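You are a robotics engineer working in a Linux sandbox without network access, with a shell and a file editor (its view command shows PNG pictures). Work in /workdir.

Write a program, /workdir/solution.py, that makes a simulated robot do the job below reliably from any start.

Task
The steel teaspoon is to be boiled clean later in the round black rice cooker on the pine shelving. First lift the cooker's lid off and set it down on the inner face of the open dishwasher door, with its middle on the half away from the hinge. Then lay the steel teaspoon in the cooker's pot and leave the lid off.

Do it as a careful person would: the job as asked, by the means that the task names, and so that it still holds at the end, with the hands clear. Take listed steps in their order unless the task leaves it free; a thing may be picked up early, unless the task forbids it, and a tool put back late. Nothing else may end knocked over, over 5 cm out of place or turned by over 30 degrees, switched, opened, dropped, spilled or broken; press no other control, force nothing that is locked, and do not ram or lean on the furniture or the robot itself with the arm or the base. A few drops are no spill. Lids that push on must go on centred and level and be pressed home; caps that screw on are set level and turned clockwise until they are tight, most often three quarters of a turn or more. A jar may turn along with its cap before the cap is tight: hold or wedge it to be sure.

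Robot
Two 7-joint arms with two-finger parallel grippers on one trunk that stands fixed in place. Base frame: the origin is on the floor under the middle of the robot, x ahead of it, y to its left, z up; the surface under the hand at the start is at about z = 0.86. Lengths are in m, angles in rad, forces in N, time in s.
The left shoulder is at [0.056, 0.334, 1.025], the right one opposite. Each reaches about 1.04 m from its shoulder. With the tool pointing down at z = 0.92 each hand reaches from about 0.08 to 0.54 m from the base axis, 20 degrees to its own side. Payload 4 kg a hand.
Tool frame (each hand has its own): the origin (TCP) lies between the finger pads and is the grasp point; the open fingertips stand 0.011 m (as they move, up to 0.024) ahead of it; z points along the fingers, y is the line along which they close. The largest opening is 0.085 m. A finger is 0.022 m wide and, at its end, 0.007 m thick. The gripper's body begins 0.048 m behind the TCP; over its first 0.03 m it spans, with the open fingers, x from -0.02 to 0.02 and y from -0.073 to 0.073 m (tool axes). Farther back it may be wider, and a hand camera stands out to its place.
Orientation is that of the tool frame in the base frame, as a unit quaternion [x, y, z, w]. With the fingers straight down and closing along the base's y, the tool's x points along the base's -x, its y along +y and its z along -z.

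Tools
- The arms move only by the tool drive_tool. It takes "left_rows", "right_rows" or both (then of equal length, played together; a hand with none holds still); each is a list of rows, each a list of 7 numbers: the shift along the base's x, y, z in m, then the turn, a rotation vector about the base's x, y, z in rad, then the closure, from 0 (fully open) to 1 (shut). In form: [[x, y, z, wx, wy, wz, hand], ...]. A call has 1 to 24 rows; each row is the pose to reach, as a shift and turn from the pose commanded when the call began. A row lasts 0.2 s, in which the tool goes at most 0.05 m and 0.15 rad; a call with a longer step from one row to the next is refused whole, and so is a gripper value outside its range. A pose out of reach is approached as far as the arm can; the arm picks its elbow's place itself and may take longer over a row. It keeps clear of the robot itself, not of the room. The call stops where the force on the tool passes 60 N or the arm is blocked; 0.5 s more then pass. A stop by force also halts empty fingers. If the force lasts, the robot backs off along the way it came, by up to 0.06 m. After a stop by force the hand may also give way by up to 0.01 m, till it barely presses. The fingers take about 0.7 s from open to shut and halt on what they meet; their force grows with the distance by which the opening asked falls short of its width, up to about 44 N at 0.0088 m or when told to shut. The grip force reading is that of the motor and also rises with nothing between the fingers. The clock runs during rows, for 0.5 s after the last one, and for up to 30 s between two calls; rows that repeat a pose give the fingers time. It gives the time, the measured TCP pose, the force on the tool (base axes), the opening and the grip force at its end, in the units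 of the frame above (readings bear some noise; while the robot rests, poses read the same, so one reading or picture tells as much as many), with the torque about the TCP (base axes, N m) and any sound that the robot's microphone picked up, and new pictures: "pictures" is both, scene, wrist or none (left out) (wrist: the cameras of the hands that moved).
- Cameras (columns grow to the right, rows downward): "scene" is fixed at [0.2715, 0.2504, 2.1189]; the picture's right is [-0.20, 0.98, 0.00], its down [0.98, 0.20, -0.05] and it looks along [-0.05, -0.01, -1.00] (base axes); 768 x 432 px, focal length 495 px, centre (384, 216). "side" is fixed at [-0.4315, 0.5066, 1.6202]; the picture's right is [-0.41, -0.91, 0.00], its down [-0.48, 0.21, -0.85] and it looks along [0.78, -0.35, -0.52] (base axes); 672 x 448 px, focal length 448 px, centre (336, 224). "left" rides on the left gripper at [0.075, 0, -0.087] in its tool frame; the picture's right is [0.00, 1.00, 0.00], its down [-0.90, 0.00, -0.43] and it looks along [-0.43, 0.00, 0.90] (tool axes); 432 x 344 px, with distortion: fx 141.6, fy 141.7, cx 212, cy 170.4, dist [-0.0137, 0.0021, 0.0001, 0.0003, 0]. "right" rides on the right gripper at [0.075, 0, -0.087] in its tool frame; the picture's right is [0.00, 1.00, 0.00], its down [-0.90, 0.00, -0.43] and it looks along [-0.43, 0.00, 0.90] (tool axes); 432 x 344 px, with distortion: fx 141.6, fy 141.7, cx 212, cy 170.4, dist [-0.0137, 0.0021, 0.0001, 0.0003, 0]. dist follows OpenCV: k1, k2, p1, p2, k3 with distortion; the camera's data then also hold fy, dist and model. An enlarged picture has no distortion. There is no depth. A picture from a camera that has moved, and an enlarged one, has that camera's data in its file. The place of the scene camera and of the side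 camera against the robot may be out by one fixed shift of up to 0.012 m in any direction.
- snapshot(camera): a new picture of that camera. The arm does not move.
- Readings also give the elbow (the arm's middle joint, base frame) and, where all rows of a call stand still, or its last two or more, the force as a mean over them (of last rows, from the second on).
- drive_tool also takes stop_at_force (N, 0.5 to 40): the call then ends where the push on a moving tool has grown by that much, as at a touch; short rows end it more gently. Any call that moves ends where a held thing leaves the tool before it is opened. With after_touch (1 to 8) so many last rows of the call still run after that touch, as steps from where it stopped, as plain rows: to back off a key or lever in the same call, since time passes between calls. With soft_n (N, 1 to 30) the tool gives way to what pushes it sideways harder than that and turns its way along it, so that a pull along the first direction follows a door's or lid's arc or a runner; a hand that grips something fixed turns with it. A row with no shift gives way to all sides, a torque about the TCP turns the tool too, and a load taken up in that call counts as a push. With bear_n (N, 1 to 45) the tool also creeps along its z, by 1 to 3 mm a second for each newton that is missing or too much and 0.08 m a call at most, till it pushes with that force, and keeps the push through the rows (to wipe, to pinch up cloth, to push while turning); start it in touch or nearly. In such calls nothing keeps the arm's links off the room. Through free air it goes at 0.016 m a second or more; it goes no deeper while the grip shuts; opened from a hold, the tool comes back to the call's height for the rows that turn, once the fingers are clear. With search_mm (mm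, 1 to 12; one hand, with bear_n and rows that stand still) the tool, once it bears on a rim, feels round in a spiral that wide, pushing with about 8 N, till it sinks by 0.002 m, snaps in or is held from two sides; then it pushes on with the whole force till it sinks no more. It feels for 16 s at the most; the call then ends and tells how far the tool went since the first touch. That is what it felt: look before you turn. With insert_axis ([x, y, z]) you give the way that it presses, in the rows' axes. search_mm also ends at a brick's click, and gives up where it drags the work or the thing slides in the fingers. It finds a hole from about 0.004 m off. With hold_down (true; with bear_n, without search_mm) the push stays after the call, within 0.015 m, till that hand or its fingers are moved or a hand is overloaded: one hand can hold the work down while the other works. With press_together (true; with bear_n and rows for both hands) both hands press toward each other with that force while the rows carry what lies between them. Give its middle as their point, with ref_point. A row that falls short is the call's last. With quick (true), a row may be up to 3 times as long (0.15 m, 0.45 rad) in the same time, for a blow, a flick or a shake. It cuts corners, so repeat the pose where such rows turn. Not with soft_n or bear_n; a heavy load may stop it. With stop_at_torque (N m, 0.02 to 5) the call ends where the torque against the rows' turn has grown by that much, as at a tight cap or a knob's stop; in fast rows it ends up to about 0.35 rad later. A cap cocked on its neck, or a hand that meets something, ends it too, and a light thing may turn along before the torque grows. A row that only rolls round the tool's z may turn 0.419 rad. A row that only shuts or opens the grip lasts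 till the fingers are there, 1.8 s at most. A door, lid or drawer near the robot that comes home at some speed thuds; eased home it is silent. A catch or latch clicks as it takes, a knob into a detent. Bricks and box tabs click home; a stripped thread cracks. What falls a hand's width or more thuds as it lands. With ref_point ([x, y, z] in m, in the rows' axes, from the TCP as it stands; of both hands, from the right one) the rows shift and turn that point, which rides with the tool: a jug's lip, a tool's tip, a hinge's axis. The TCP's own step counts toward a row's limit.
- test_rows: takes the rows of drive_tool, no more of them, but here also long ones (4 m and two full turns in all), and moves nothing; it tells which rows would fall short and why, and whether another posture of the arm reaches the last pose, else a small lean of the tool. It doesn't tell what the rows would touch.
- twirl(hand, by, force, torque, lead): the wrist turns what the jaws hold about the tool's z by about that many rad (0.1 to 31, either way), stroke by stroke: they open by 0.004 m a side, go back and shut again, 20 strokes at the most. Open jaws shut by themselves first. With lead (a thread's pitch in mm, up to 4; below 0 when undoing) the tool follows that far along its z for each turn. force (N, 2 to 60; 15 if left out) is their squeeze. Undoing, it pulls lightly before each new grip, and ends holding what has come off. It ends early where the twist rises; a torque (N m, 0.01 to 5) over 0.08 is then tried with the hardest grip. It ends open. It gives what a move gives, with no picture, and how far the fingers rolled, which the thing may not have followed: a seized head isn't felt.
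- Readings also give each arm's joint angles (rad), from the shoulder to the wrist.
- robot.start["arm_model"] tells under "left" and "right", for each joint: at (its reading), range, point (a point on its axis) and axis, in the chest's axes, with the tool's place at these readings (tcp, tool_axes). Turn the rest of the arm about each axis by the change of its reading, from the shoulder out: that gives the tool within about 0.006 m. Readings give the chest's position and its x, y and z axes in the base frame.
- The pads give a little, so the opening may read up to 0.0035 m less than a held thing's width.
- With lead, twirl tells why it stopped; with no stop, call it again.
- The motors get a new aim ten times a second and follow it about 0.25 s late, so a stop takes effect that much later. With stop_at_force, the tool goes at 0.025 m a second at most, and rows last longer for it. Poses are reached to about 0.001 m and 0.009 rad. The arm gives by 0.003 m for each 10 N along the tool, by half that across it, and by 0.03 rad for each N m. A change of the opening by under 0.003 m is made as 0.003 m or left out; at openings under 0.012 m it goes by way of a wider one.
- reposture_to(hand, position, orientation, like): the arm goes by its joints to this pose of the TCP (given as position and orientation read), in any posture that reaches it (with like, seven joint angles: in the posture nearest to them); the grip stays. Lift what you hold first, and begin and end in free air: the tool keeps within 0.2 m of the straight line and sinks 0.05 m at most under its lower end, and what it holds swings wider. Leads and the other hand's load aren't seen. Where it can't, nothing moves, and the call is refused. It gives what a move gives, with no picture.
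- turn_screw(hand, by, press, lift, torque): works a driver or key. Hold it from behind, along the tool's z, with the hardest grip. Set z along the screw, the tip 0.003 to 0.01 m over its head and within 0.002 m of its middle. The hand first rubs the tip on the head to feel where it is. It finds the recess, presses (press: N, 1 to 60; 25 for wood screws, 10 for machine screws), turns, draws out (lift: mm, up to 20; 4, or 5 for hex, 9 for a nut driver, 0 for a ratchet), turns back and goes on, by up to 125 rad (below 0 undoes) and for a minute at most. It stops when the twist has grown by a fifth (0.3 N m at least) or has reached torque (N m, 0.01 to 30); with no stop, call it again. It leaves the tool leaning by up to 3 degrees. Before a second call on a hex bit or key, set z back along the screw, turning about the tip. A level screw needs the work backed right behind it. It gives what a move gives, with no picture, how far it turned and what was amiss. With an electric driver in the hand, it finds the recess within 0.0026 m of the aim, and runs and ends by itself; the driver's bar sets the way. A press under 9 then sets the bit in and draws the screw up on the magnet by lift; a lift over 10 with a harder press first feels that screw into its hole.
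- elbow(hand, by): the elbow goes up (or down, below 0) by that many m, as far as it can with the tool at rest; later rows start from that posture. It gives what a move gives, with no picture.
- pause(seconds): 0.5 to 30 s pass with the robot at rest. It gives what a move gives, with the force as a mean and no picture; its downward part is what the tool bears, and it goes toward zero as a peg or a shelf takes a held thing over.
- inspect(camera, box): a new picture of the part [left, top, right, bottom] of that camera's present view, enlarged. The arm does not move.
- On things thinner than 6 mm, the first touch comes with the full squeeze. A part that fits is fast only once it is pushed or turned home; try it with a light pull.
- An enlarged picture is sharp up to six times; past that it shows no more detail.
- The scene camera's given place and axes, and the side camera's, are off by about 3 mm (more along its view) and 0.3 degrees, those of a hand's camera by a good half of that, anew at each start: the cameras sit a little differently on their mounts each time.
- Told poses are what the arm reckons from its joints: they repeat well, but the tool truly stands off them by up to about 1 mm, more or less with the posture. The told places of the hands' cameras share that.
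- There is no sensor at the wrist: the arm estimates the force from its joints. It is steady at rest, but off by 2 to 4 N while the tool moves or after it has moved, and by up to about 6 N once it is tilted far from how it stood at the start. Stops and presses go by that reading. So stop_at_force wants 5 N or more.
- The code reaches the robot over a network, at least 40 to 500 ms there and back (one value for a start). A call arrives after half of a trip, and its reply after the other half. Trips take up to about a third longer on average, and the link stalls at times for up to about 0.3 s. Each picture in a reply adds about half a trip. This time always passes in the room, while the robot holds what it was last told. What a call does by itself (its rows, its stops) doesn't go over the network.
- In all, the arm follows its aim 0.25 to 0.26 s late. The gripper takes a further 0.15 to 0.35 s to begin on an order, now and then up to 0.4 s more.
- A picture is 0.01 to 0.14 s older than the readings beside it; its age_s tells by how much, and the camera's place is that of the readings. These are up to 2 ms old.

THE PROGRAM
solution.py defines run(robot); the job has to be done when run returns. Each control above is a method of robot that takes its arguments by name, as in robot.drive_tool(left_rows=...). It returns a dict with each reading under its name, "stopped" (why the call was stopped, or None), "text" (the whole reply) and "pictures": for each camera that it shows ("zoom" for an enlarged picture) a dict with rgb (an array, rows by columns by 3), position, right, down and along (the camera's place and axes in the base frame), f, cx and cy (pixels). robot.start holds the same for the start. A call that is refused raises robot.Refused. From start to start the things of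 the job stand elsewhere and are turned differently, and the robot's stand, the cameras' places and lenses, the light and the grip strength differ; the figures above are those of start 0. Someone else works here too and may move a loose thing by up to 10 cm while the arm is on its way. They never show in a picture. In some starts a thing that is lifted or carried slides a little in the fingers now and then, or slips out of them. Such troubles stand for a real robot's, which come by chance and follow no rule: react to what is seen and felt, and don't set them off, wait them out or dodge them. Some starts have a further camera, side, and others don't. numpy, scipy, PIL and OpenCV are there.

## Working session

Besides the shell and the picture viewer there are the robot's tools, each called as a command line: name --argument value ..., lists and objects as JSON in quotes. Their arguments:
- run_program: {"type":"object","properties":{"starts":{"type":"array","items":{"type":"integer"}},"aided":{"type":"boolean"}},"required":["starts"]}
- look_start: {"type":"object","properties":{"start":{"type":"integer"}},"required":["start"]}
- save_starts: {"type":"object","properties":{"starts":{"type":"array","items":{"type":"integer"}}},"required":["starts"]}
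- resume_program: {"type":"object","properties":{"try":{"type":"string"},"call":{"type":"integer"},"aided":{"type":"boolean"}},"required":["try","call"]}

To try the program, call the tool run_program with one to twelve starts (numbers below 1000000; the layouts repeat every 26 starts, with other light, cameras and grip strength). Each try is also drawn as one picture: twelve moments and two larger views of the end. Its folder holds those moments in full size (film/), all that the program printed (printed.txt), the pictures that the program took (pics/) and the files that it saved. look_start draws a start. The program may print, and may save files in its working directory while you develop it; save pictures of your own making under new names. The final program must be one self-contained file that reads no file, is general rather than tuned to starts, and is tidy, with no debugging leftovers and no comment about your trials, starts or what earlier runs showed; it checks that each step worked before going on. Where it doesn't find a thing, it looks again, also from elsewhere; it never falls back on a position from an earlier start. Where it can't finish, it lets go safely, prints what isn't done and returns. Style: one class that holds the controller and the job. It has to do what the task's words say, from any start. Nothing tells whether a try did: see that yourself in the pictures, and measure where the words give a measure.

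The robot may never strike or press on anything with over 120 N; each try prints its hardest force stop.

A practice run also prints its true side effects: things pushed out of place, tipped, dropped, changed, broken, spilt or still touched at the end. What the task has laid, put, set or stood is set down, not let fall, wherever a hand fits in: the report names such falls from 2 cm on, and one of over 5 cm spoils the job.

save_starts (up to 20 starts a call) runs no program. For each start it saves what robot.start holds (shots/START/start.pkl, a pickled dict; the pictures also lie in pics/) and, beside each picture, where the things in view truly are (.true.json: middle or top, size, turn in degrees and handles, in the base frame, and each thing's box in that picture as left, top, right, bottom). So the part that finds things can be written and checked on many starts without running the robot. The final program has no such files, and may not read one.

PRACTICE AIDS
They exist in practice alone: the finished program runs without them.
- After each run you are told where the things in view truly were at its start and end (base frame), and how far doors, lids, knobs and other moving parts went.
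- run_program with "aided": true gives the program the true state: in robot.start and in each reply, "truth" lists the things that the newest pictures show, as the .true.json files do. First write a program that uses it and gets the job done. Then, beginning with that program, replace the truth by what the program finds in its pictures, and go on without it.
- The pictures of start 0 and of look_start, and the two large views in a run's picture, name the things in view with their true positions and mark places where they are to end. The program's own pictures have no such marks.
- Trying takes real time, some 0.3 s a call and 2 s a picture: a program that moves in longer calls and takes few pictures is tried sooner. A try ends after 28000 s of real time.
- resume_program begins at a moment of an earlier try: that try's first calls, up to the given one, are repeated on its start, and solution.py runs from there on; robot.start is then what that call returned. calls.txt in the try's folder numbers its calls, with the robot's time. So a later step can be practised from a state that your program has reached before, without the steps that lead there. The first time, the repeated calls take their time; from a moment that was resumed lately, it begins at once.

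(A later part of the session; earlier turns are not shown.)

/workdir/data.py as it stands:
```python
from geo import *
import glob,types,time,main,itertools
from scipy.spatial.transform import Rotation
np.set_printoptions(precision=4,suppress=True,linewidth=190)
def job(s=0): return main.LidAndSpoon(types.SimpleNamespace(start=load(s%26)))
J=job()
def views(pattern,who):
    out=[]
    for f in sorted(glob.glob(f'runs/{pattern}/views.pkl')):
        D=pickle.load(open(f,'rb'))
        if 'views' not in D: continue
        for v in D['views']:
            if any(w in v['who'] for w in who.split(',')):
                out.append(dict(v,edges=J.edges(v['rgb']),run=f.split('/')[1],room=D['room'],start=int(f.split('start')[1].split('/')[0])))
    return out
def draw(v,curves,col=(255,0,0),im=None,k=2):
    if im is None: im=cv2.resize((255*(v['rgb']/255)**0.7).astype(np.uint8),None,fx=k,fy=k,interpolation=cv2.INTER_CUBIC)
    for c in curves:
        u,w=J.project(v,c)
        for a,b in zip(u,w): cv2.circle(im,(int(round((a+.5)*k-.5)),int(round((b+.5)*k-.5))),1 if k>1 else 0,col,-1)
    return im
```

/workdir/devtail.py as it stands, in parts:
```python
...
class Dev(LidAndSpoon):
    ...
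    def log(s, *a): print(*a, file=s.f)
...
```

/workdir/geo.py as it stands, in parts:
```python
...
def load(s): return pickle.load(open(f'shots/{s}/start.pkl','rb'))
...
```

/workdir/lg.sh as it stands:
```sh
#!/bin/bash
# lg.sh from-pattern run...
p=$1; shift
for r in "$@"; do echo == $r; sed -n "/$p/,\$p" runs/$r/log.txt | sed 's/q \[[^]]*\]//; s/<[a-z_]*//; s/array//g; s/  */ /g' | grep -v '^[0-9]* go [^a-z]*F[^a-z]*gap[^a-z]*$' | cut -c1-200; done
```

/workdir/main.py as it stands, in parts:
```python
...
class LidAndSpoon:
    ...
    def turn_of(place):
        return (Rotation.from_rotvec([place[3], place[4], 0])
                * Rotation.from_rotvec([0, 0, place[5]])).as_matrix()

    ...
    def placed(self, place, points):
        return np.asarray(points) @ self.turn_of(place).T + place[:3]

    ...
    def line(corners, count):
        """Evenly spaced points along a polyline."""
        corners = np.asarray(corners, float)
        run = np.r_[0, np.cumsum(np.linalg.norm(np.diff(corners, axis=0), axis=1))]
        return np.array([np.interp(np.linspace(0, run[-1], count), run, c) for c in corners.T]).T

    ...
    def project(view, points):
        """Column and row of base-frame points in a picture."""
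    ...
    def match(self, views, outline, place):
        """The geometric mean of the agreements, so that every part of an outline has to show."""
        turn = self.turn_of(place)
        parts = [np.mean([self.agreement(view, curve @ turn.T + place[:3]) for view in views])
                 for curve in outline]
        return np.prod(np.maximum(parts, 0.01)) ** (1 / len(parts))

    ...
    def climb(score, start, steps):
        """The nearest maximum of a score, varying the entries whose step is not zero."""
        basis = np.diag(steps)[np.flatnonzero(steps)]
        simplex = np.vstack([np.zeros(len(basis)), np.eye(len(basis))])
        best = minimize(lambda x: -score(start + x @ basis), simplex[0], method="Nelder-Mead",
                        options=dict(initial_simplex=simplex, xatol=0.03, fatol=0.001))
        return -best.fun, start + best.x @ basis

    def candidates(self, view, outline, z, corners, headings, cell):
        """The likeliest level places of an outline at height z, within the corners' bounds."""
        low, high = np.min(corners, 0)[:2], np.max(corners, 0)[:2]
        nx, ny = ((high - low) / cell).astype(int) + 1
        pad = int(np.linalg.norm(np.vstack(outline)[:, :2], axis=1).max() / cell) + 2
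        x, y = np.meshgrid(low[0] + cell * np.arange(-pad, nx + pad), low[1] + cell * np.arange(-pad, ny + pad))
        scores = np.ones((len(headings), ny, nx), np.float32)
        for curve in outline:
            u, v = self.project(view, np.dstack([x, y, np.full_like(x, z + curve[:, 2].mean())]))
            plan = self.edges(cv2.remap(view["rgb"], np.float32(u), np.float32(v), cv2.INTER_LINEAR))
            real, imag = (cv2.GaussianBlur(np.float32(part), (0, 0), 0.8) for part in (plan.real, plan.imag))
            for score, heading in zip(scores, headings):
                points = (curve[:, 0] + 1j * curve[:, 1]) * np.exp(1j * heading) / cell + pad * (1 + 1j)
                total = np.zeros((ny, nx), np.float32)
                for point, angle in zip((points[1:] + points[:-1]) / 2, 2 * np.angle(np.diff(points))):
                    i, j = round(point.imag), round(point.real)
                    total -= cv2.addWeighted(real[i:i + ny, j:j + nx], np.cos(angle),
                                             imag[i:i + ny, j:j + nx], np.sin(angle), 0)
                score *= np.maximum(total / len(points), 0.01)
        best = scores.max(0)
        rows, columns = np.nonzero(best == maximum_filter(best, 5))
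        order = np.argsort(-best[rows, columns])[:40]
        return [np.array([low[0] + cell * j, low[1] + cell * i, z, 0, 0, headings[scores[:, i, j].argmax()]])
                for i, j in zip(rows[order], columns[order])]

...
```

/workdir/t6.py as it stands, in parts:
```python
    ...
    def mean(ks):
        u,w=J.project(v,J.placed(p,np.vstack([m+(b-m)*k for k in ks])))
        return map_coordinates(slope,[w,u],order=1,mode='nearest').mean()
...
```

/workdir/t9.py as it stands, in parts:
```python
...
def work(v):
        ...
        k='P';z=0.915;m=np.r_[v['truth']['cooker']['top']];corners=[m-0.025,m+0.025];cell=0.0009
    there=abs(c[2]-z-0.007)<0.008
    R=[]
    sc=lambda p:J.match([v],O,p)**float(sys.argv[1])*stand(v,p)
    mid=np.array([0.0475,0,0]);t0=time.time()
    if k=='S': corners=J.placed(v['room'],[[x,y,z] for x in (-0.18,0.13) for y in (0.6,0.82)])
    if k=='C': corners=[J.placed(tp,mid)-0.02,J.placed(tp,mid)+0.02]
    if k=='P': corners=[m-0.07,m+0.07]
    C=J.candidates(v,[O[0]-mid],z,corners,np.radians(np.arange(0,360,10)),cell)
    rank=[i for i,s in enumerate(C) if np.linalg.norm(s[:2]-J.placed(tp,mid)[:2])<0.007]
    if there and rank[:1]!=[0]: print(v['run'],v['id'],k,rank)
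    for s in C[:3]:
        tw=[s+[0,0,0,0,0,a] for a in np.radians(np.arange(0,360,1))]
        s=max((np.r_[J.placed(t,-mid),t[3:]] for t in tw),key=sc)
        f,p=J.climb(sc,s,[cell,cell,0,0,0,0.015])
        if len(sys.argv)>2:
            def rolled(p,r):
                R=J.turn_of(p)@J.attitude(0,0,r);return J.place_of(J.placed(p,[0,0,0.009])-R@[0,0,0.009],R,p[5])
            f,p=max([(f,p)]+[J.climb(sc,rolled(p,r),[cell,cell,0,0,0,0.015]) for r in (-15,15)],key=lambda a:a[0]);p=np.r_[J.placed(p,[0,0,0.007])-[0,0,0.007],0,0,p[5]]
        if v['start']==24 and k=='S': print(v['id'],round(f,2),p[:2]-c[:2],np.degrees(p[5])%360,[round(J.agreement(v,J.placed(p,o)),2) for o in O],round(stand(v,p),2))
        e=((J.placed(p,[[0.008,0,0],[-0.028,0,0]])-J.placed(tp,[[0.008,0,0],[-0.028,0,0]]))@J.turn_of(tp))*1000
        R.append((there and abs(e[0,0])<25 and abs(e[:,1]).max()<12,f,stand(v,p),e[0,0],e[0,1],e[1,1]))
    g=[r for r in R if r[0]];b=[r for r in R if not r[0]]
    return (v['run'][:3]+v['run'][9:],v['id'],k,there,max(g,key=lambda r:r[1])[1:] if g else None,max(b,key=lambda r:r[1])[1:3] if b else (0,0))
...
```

```bash
cd /workdir && python3 - <<'E'
s=open('t9.py').read()
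a=s.index("    C=J.candidates");b=s.index("        f,p=J.climb(sc")
s=s[:a]+"""    C=J.candidates(v,[o-mid for o in O],z,corners,H,cell)
    sh=lambda t:np.r_[J.placed(t,-mid),t[3:]]
    C=sorted(C,key=lambda t:-sc(sh(t)))
    rank=[i for i,s in enumerate(C) if np.linalg.norm(s[:2]-J.placed(tp,mid)[:2])<0.009]
    if there and rank[:1]!=[0]: print(v['run'],v['id'],k,rank,len(C),flush=True)
    for s in C[:5]:
        s=max((sh(s+[0,0,0,0,0,a]) for a in np.radians(np.arange(-8,8.1,1))),key=sc)
"""+s[b:]
s=s.replace("        if v['start']==24 and k=='S': print(v['id']","        if 0: print(v['id']")
open('t9.py','w').write(s)
E
sed -i 's/order = np.argsort(-best\[rows, columns\])\[:40\]/order = np.argsort(-best[rows, columns])[:300]/' main.py
time timeout 570 python3 t9.py 1
```

```text
009_start18 23 S [4, 11] 300
010_start10 8 S [1, 5] 300
S missed []
 true 41 [('00918', 14, 0.15), ('01024', 8, 0.18), ('00824', 9, 0.18), ('00824', 12, 0.19), ('00824', 8, 0.19), ('0108', 10, 0.2), ('00923', 8, 0.21)] 0.31457833134716456
 false [('0093', 10, 0.16), ('0093', 8, 0.15), ('00824', 9, 0.14), ('0106', 14, 0.13), ('0107', 8, 0.13), ('0094', 8, 0.13), ('0097', 14, 0.12)]
 err [0.2 0.6 0.8] [1.3 1.9 2.2] [4.4 4.  4.8]
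C missed []
 true 32 [('0097', 9, 0.22), ('00824', 13, 0.23), ('0106', 9, 0.27), ('00918', 12, 0.28), ('0108', 11, 0.28), ('00918', 24, 0.29), ('00919', 9, 0.29)] 0.34480424381506103
 false [('01024', 9, 0.1), ('0080', 9, 0.0), ('0081', 11, 0.0), ('00813', 9, 0.0), ('00824', 13, 0.0), ('00914', 9, 0.0), ('00915', 9, 0.0)]
 err [0.2 0.1 0.2] [1.6 1.  1.1] [4.  2.5 2.6]
P missed []
 true 20 [('00923', 17, 0.15), ('0107', 15, 0.2), ('0096', 18, 0.2), ('00919', 15, 0.2), ('0093', 17, 0.22), ('01010', 17, 0.23), ('01018', 15, 0.25)] 0.3463727238451525
 false [('00813', 15, 0.09), ('0109', 7, 0.08), ('0080', 7, 0.08), ('00921', 7, 0.08), ('00914', 7, 0.08), ('00918', 7, 0.07), ('0093', 7, 0.07)]
 err [ 0.1 -0.1  0.2] [2.2 1.1 1.2] [7.1 2.3 2.2]
real	0m37.338s
user	1m6.649s
sys	0m1.175s
```

```bash
cd /workdir && cat > t10.py <<'E'
from data import *
from scipy.ndimage import map_coordinates
from multiprocessing import Pool
import sys
MODE=sys.argv[1]
def ol(g=0.0):
    a=np.linspace(-2.7,2.7,29)
    bowl=np.c_[(0.0225+g)*np.cos(a),(0.0141+g)*np.sin(a)*(1-0.13*np.cos(a)),np.full(29,0.009)]
    side=np.array([[0.021,0.002,0.0116],[0.006,0.002,0.0116],[-0.019,0.003,0.0073],[-0.044,0.004,0.0031],[-0.066,0.0041,0.0026]])+[-0.0475,g,0]
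    side=J.line(np.vstack([side,[-0.117-g,0,0.0026]]),25)
    if '4' in MODE: return [bowl[:15],bowl[14:],side,side*[1,-1,1]]
    if '3' in MODE: return [bowl,side,side*[1,-1,1]]
    return [bowl,np.vstack([side,side[-2::-1]*[1,-1,1]])]
O=ol();IN=[np.vstack(p) for p in zip(ol(),ol(-0.0012))];OUT=[np.vstack(p) for p in zip(ol(0.0035),ol(0.005),ol(0.007))]
def slope(rgb):
    tone=cv2.GaussianBlur(np.log(rgb.astype(np.float32)+20),(0,0),1.0)
    d=np.abs(tone-cv2.GaussianBlur(tone,(0,0),1.5)).mean(2)
    return np.log(cv2.GaussianBlur(d,(0,0),1.0)+0.0005) if 'L' in MODE else d
def stand(v,p):
    R=J.turn_of(p)
    def b(c):
        m=map_coordinates(v['slope'],J.project(v,c@R.T+p[:3])[::-1],order=1,mode='nearest').mean()
        return np.exp(m) if 'L' in MODE else m
    return np.prod([1/(1+b(o)/(b(i)+1e-9)) for i,o in zip(IN,OUT)])**(2/len(IN))
def work(v):
    v['slope']=slope(v['rgb']);mid=np.array([0.0475,0,0])
    T=v['truth']['teaspoon'];c=np.array(T['centre']);tp=np.r_[c[:2],0,0,0,np.radians(T['yaw'])];tp[:3]=J.placed(tp,mid);H=np.radians(np.arange(0,360,2.5))
    if 'find_spoon' in v['who']:
        k='S';z=1.078;corners=J.placed(v['room'],[[x,y,z] for x in (-0.18,0.11) for y in (0.6,0.8)]);cell=0.0011
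    elif 'close' in v['who']:
        k='C';z=1.078;corners=[tp-0.02,tp+0.02];cell=0.0006;H=tp[5]+np.radians(np.arange(-12,12.1,1))
        if np.linalg.norm(v['tcp'][:2]-c[:2])>0.035 or v['gap']<0.03: return None
    else:
        k='P';z=0.915;m=np.r_[v['truth']['cooker']['top']];corners=[m-0.065,m+0.065];cell=0.0009
    there=abs(c[2]-z-0.007)<0.008
    R=[];sc=lambda p:J.match([v],O,p)*stand(v,p)
    for s in sorted(J.candidates(v,O,z,corners,H,cell),key=sc)[-6:]:
        s=max((s+[0,0,0,0,0,a] for a in np.radians(np.arange(-8,8.1,1))),key=sc)
        f,p=J.climb(sc,s,[cell,cell,0,0,0,0.015])
        G=[[-0.04,0,0],[-0.075,0,0]];e=((J.placed(p,G)-J.placed(tp,G))@J.turn_of(tp))*1000
        R.append((there and abs(e[0,0])<25 and abs(e[:,1]).max()<12,f,stand(v,p),e[0,0],e[0,1],e[1,1],np.linalg.norm((p-tp)[:2])))
    g=[r for r in R if r[0]];b=[r for r in R if r[-1]>0.03 or not there]
    return (v['run'][:3]+v['run'][9:],v['id'],k,there,max(g,key=lambda r:r[1])[1:6] if g else None,max(b,key=lambda r:r[1])[1:3] if b else (0,0),max(R,key=lambda r:r[1])[0])
if __name__=='__main__':
    V=[v for v in views('0[01][089]_*','find_spoon,find_pot,spoon_from_close') if 'find_disc' not in v['who']]
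    cv2.setNumThreads(0)
    with Pool(2) as P: A=[a for a in P.map(work,V) if a]
    print('MODE',MODE)
    for k in 'SCP':
        B=[a for a in A if a[2]==k]
        G=[a for a in B if a[4]];E=np.array([a[4][2:] for a in G])
        print(k,'wrong',[a[:2] for a in B if a[3] and not a[6]],'err',E.std(0).round(1),abs(E).max(0).round(1))
        print(' true',*['%s:%d %.2f/%.2f'%(a[0],a[1],*a[4][:2]) for a in sorted(G,key=lambda a:a[4][0])[:6]],sep='  ')
        print(' false',*['%s:%d %.2f/%.2f'%(a[0],a[1],*a[5]) for a in sorted(B,key=lambda a:-a[5][0])[:6]],sep='  ')
E
for m in 2L 3L 4L; do timeout 190 python3 t10.py $m; done
```

```text
MODE 2L
S wrong [] err [2.4 1.9 2.1] [13.   5.4  5.2]
 true  00921:8 0.12/0.43  00918:14 0.16/0.53  01024:8 0.18/0.71  00824:9 0.18/0.70  00824:12 0.19/0.72  00824:8 0.19/0.72
 false  0093:10 0.18/0.51  0093:8 0.17/0.48  0094:8 0.16/0.49  0097:8 0.15/0.56  0108:8 0.15/0.60  0107:8 0.15/0.57
C wrong [] err [1.5 1.  1.1] [3.9 2.5 2.5]
 true  00824:13 0.23/0.77  0097:9 0.26/0.76  00919:9 0.30/0.77  0108:11 0.30/0.86  01024:9 0.30/0.80  0109:17 0.30/0.80
 false  0080:9 0.00/0.00  0081:11 0.00/0.00  00813:9 0.00/0.00  00824:13 0.00/0.00  00914:9 0.00/0.00  00915:9 0.00/0.00
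P wrong [] err [1.5 1.1 1.2] [3.3 2.3 2.1]
 true  00923:17 0.16/0.56  00919:15 0.20/0.69  0096:18 0.20/0.61  0093:17 0.21/0.58  01010:17 0.21/0.62  01018:15 0.25/0.64
 false  00923:7 0.07/0.41  0093:7 0.07/0.37  0092:7 0.06/0.35  0081:7 0.06/0.36  0095:9 0.06/0.35  0094:7 0.06/0.31
MODE 3L
S wrong [] err [1.7 1.9 2.2] [5.2 4.  4.7]
 true  01010:8 0.12/0.52  00918:14 0.15/0.50  01024:8 0.18/0.70  00824:8 0.18/0.71  00824:9 0.19/0.70  00824:12 0.19/0.72
 false  0093:10 0.18/0.52  0093:8 0.17/0.49  0097:8 0.16/0.54  0107:8 0.15/0.55  0106:14 0.14/0.52  0081:8 0.14/0.57
C wrong [] err [1.8 1.  1.2] [5.9 2.5 2.5]
 true  00918:12 0.21/0.64  00918:15 0.25/0.71  00918:24 0.25/0.61  0097:9 0.27/0.79  00824:13 0.27/0.80  00919:9 0.28/0.76
 false  0080:9 0.00/0.00  0081:11 0.00/0.00  00813:9 0.00/0.00  00824:13 0.00/0.00  00914:9 0.00/0.00  00915:9 0.00/0.00
P wrong [] err [3.2 1.2 1.2] [7.8 2.4 2.4]
 true  00919:15 0.18/0.68  0096:18 0.19/0.56  00923:17 0.20/0.56  0093:17 0.22/0.60  0092:15 0.23/0.72  01010:17 0.25/0.63
 false  0109:23 0.14/0.52  00923:7 0.08/0.42  00813:7 0.07/0.42  0092:7 0.06/0.35  00824:7 0.05/0.26  01015:7 0.05/0.34
MODE 4L
S wrong [] err [1.8 2.1 2.2] [6.4 5.2 5.5]
 true  00918:14 0.15/0.53  01024:8 0.17/0.71  00824:12 0.18/0.73  00824:9 0.18/0.70  00824:8 0.19/0.73  0108:10 0.20/0.61
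 false  00824:9 0.13/0.45  0093:10 0.11/0.41  0097:14 0.11/0.60  0106:13 0.10/0.51  0109:13 0.10/0.53  0106:14 0.10/0.46
C wrong [] err [1.5 1.1 1.2] [3.2 2.5 2.6]
 true  00824:13 0.20/0.77  00919:9 0.24/0.77  0108:11 0.25/0.84  0097:9 0.26/0.78  0094:9 0.27/0.83  00918:12 0.28/0.70
 false  0080:9 0.00/0.00  0081:11 0.00/0.00  00813:9 0.00/0.00  00824:13 0.00/0.00  00914:9 0.00/0.00  00915:9 0.00/0.00
P wrong [] err [2.2 1.1 1.2] [5.6 2.3 2.5]
 true  00923:17 0.14/0.56  00919:15 0.15/0.64  0096:18 0.15/0.50  0093:17 0.18/0.57  01010:17 0.21/0.62  0092:15 0.22/0.72
 false  0109:23 0.11/0.52  00921:17 0.10/0.46  00824:19 0.09/0.43  0095:17 0.09/0.41  00923:7 0.07/0.41  0093:7 0.06/0.35
```

```bash
cd /workdir
cat runs/0[01][089]_*/log.txt | grep ' gap ' | sed 's/.*q \[[^]]*\]//; s/left joints allow.*//; s/[0-9.]\+/N/g' | sort | uniq -c | sort -rn | cut -c1-200 | head; ./lg.sh find_disc 009_start5 | head -12; sed -n 278,296p main.py; python3 - <<'E'
import pickle,numpy as np
d=pickle.load(open('/workdir/shots/0/start.pkl','rb'));print(np.round(d['arm_model']['left']['range'],2).tolist())
E
```

```text
    753  
    142   
     60  stopped in row N TOUCH
      7  stopped in row N (left hand): the force on the tool changed by as much as was asked; the commanded pose now l 
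      5  stopped in row N (left hand): the force on the tool changed by as much as was asked; the commanded pose now li 
      3  stopped in row N (left hand): the held thing left the tool
      2  stopped in row N (left hand): the held thing left the tool heard: thud
      1  stopped in row N (left hand): the held thing left the tool heard: thud, thud
== 009_start5
 see 3 find_disc 0.41 [0.617 0.322 0.978] [0. 0. 0.]
 plan (([0.617, 0.322, 1.033]), ([ -1., -42., -1.]), 'clear', 0.05)
 see 4 lid_from_close 0.28 [0.622 0.32 0.978] [0. 0. 0.]
 see 4 lid_from_close 0.25 [0.62 0.323 0.978] [0. 0. 0.]
 see 5 find_disc 0.43 [0.617 0.322 0.978] [0. 0. 0.]
 plan (([0.617, 0.322, 1.033]), ([ -1., -38., -1.]), 'clear', 0.023)
 see 6 lid_from_close 0.26 [0.622 0.319 0.978] [0. 0. 0.]
 see 6 lid_from_close 0.27 [0.619 0.322 0.978] [0. 0. 0.]
15 touch_down 25.6 [0.618 0.322 1.034] F [0.1, -0.4, -0.9] gap 0.0704 
16 set_gap 27.7 [0.618 0.323 1.034] F [0.5, -0.8, 1.5] gap 0.0431 
 TRUE rice cooker lid [0.62, 0.322, 1.01] -83.0 0 [0.978, 1.041]
        turn, shift = np.array(self.reading["chest axes"]).T, np.array(self.reading["chest position"])
        points, axes = [], []
        for angle, at, point, axis in zip(joints, self.arm["at"], self.arm["point"], self.arm["axis"]):
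            points.append(turn @ point + shift)
            axes.append(turn @ axis)
            turn = turn @ cv2.Rodrigues(np.multiply(axis, angle - at))[0]
            shift = points[-1] - turn @ point
        return (turn @ self.arm["tcp"] + shift, turn @ np.transpose(self.arm["tool_axes"]),
                np.array(points), np.array(axes))

    def solve(self, pose, joints):
        """Joint angles near the given ones that reach a pose well inside their ranges, or None."""
        low, high = (np.array(self.arm["range"]) + [0.05, -0.05]).T
        low[3] = 0.3                                     # the elbow stays a little bent
        wanted = self.tool_axes(pose)
        for _ in range(15):
            tcp, tool, points, axes = self.chain(joints)
            error = np.r_[pose[:3] - tcp, 0.15 * np.cross(tool.T, wanted.T).sum(0)]
            if np.linalg.norm(error) < 0.0005:
[[-3.05, 3.05], [-2.2, 2.2], [-3.05, 3.05], [0.03, 2.53], [-3.05, 3.05], [-2.04, 2.04], [-3.05, 3.05]]
```

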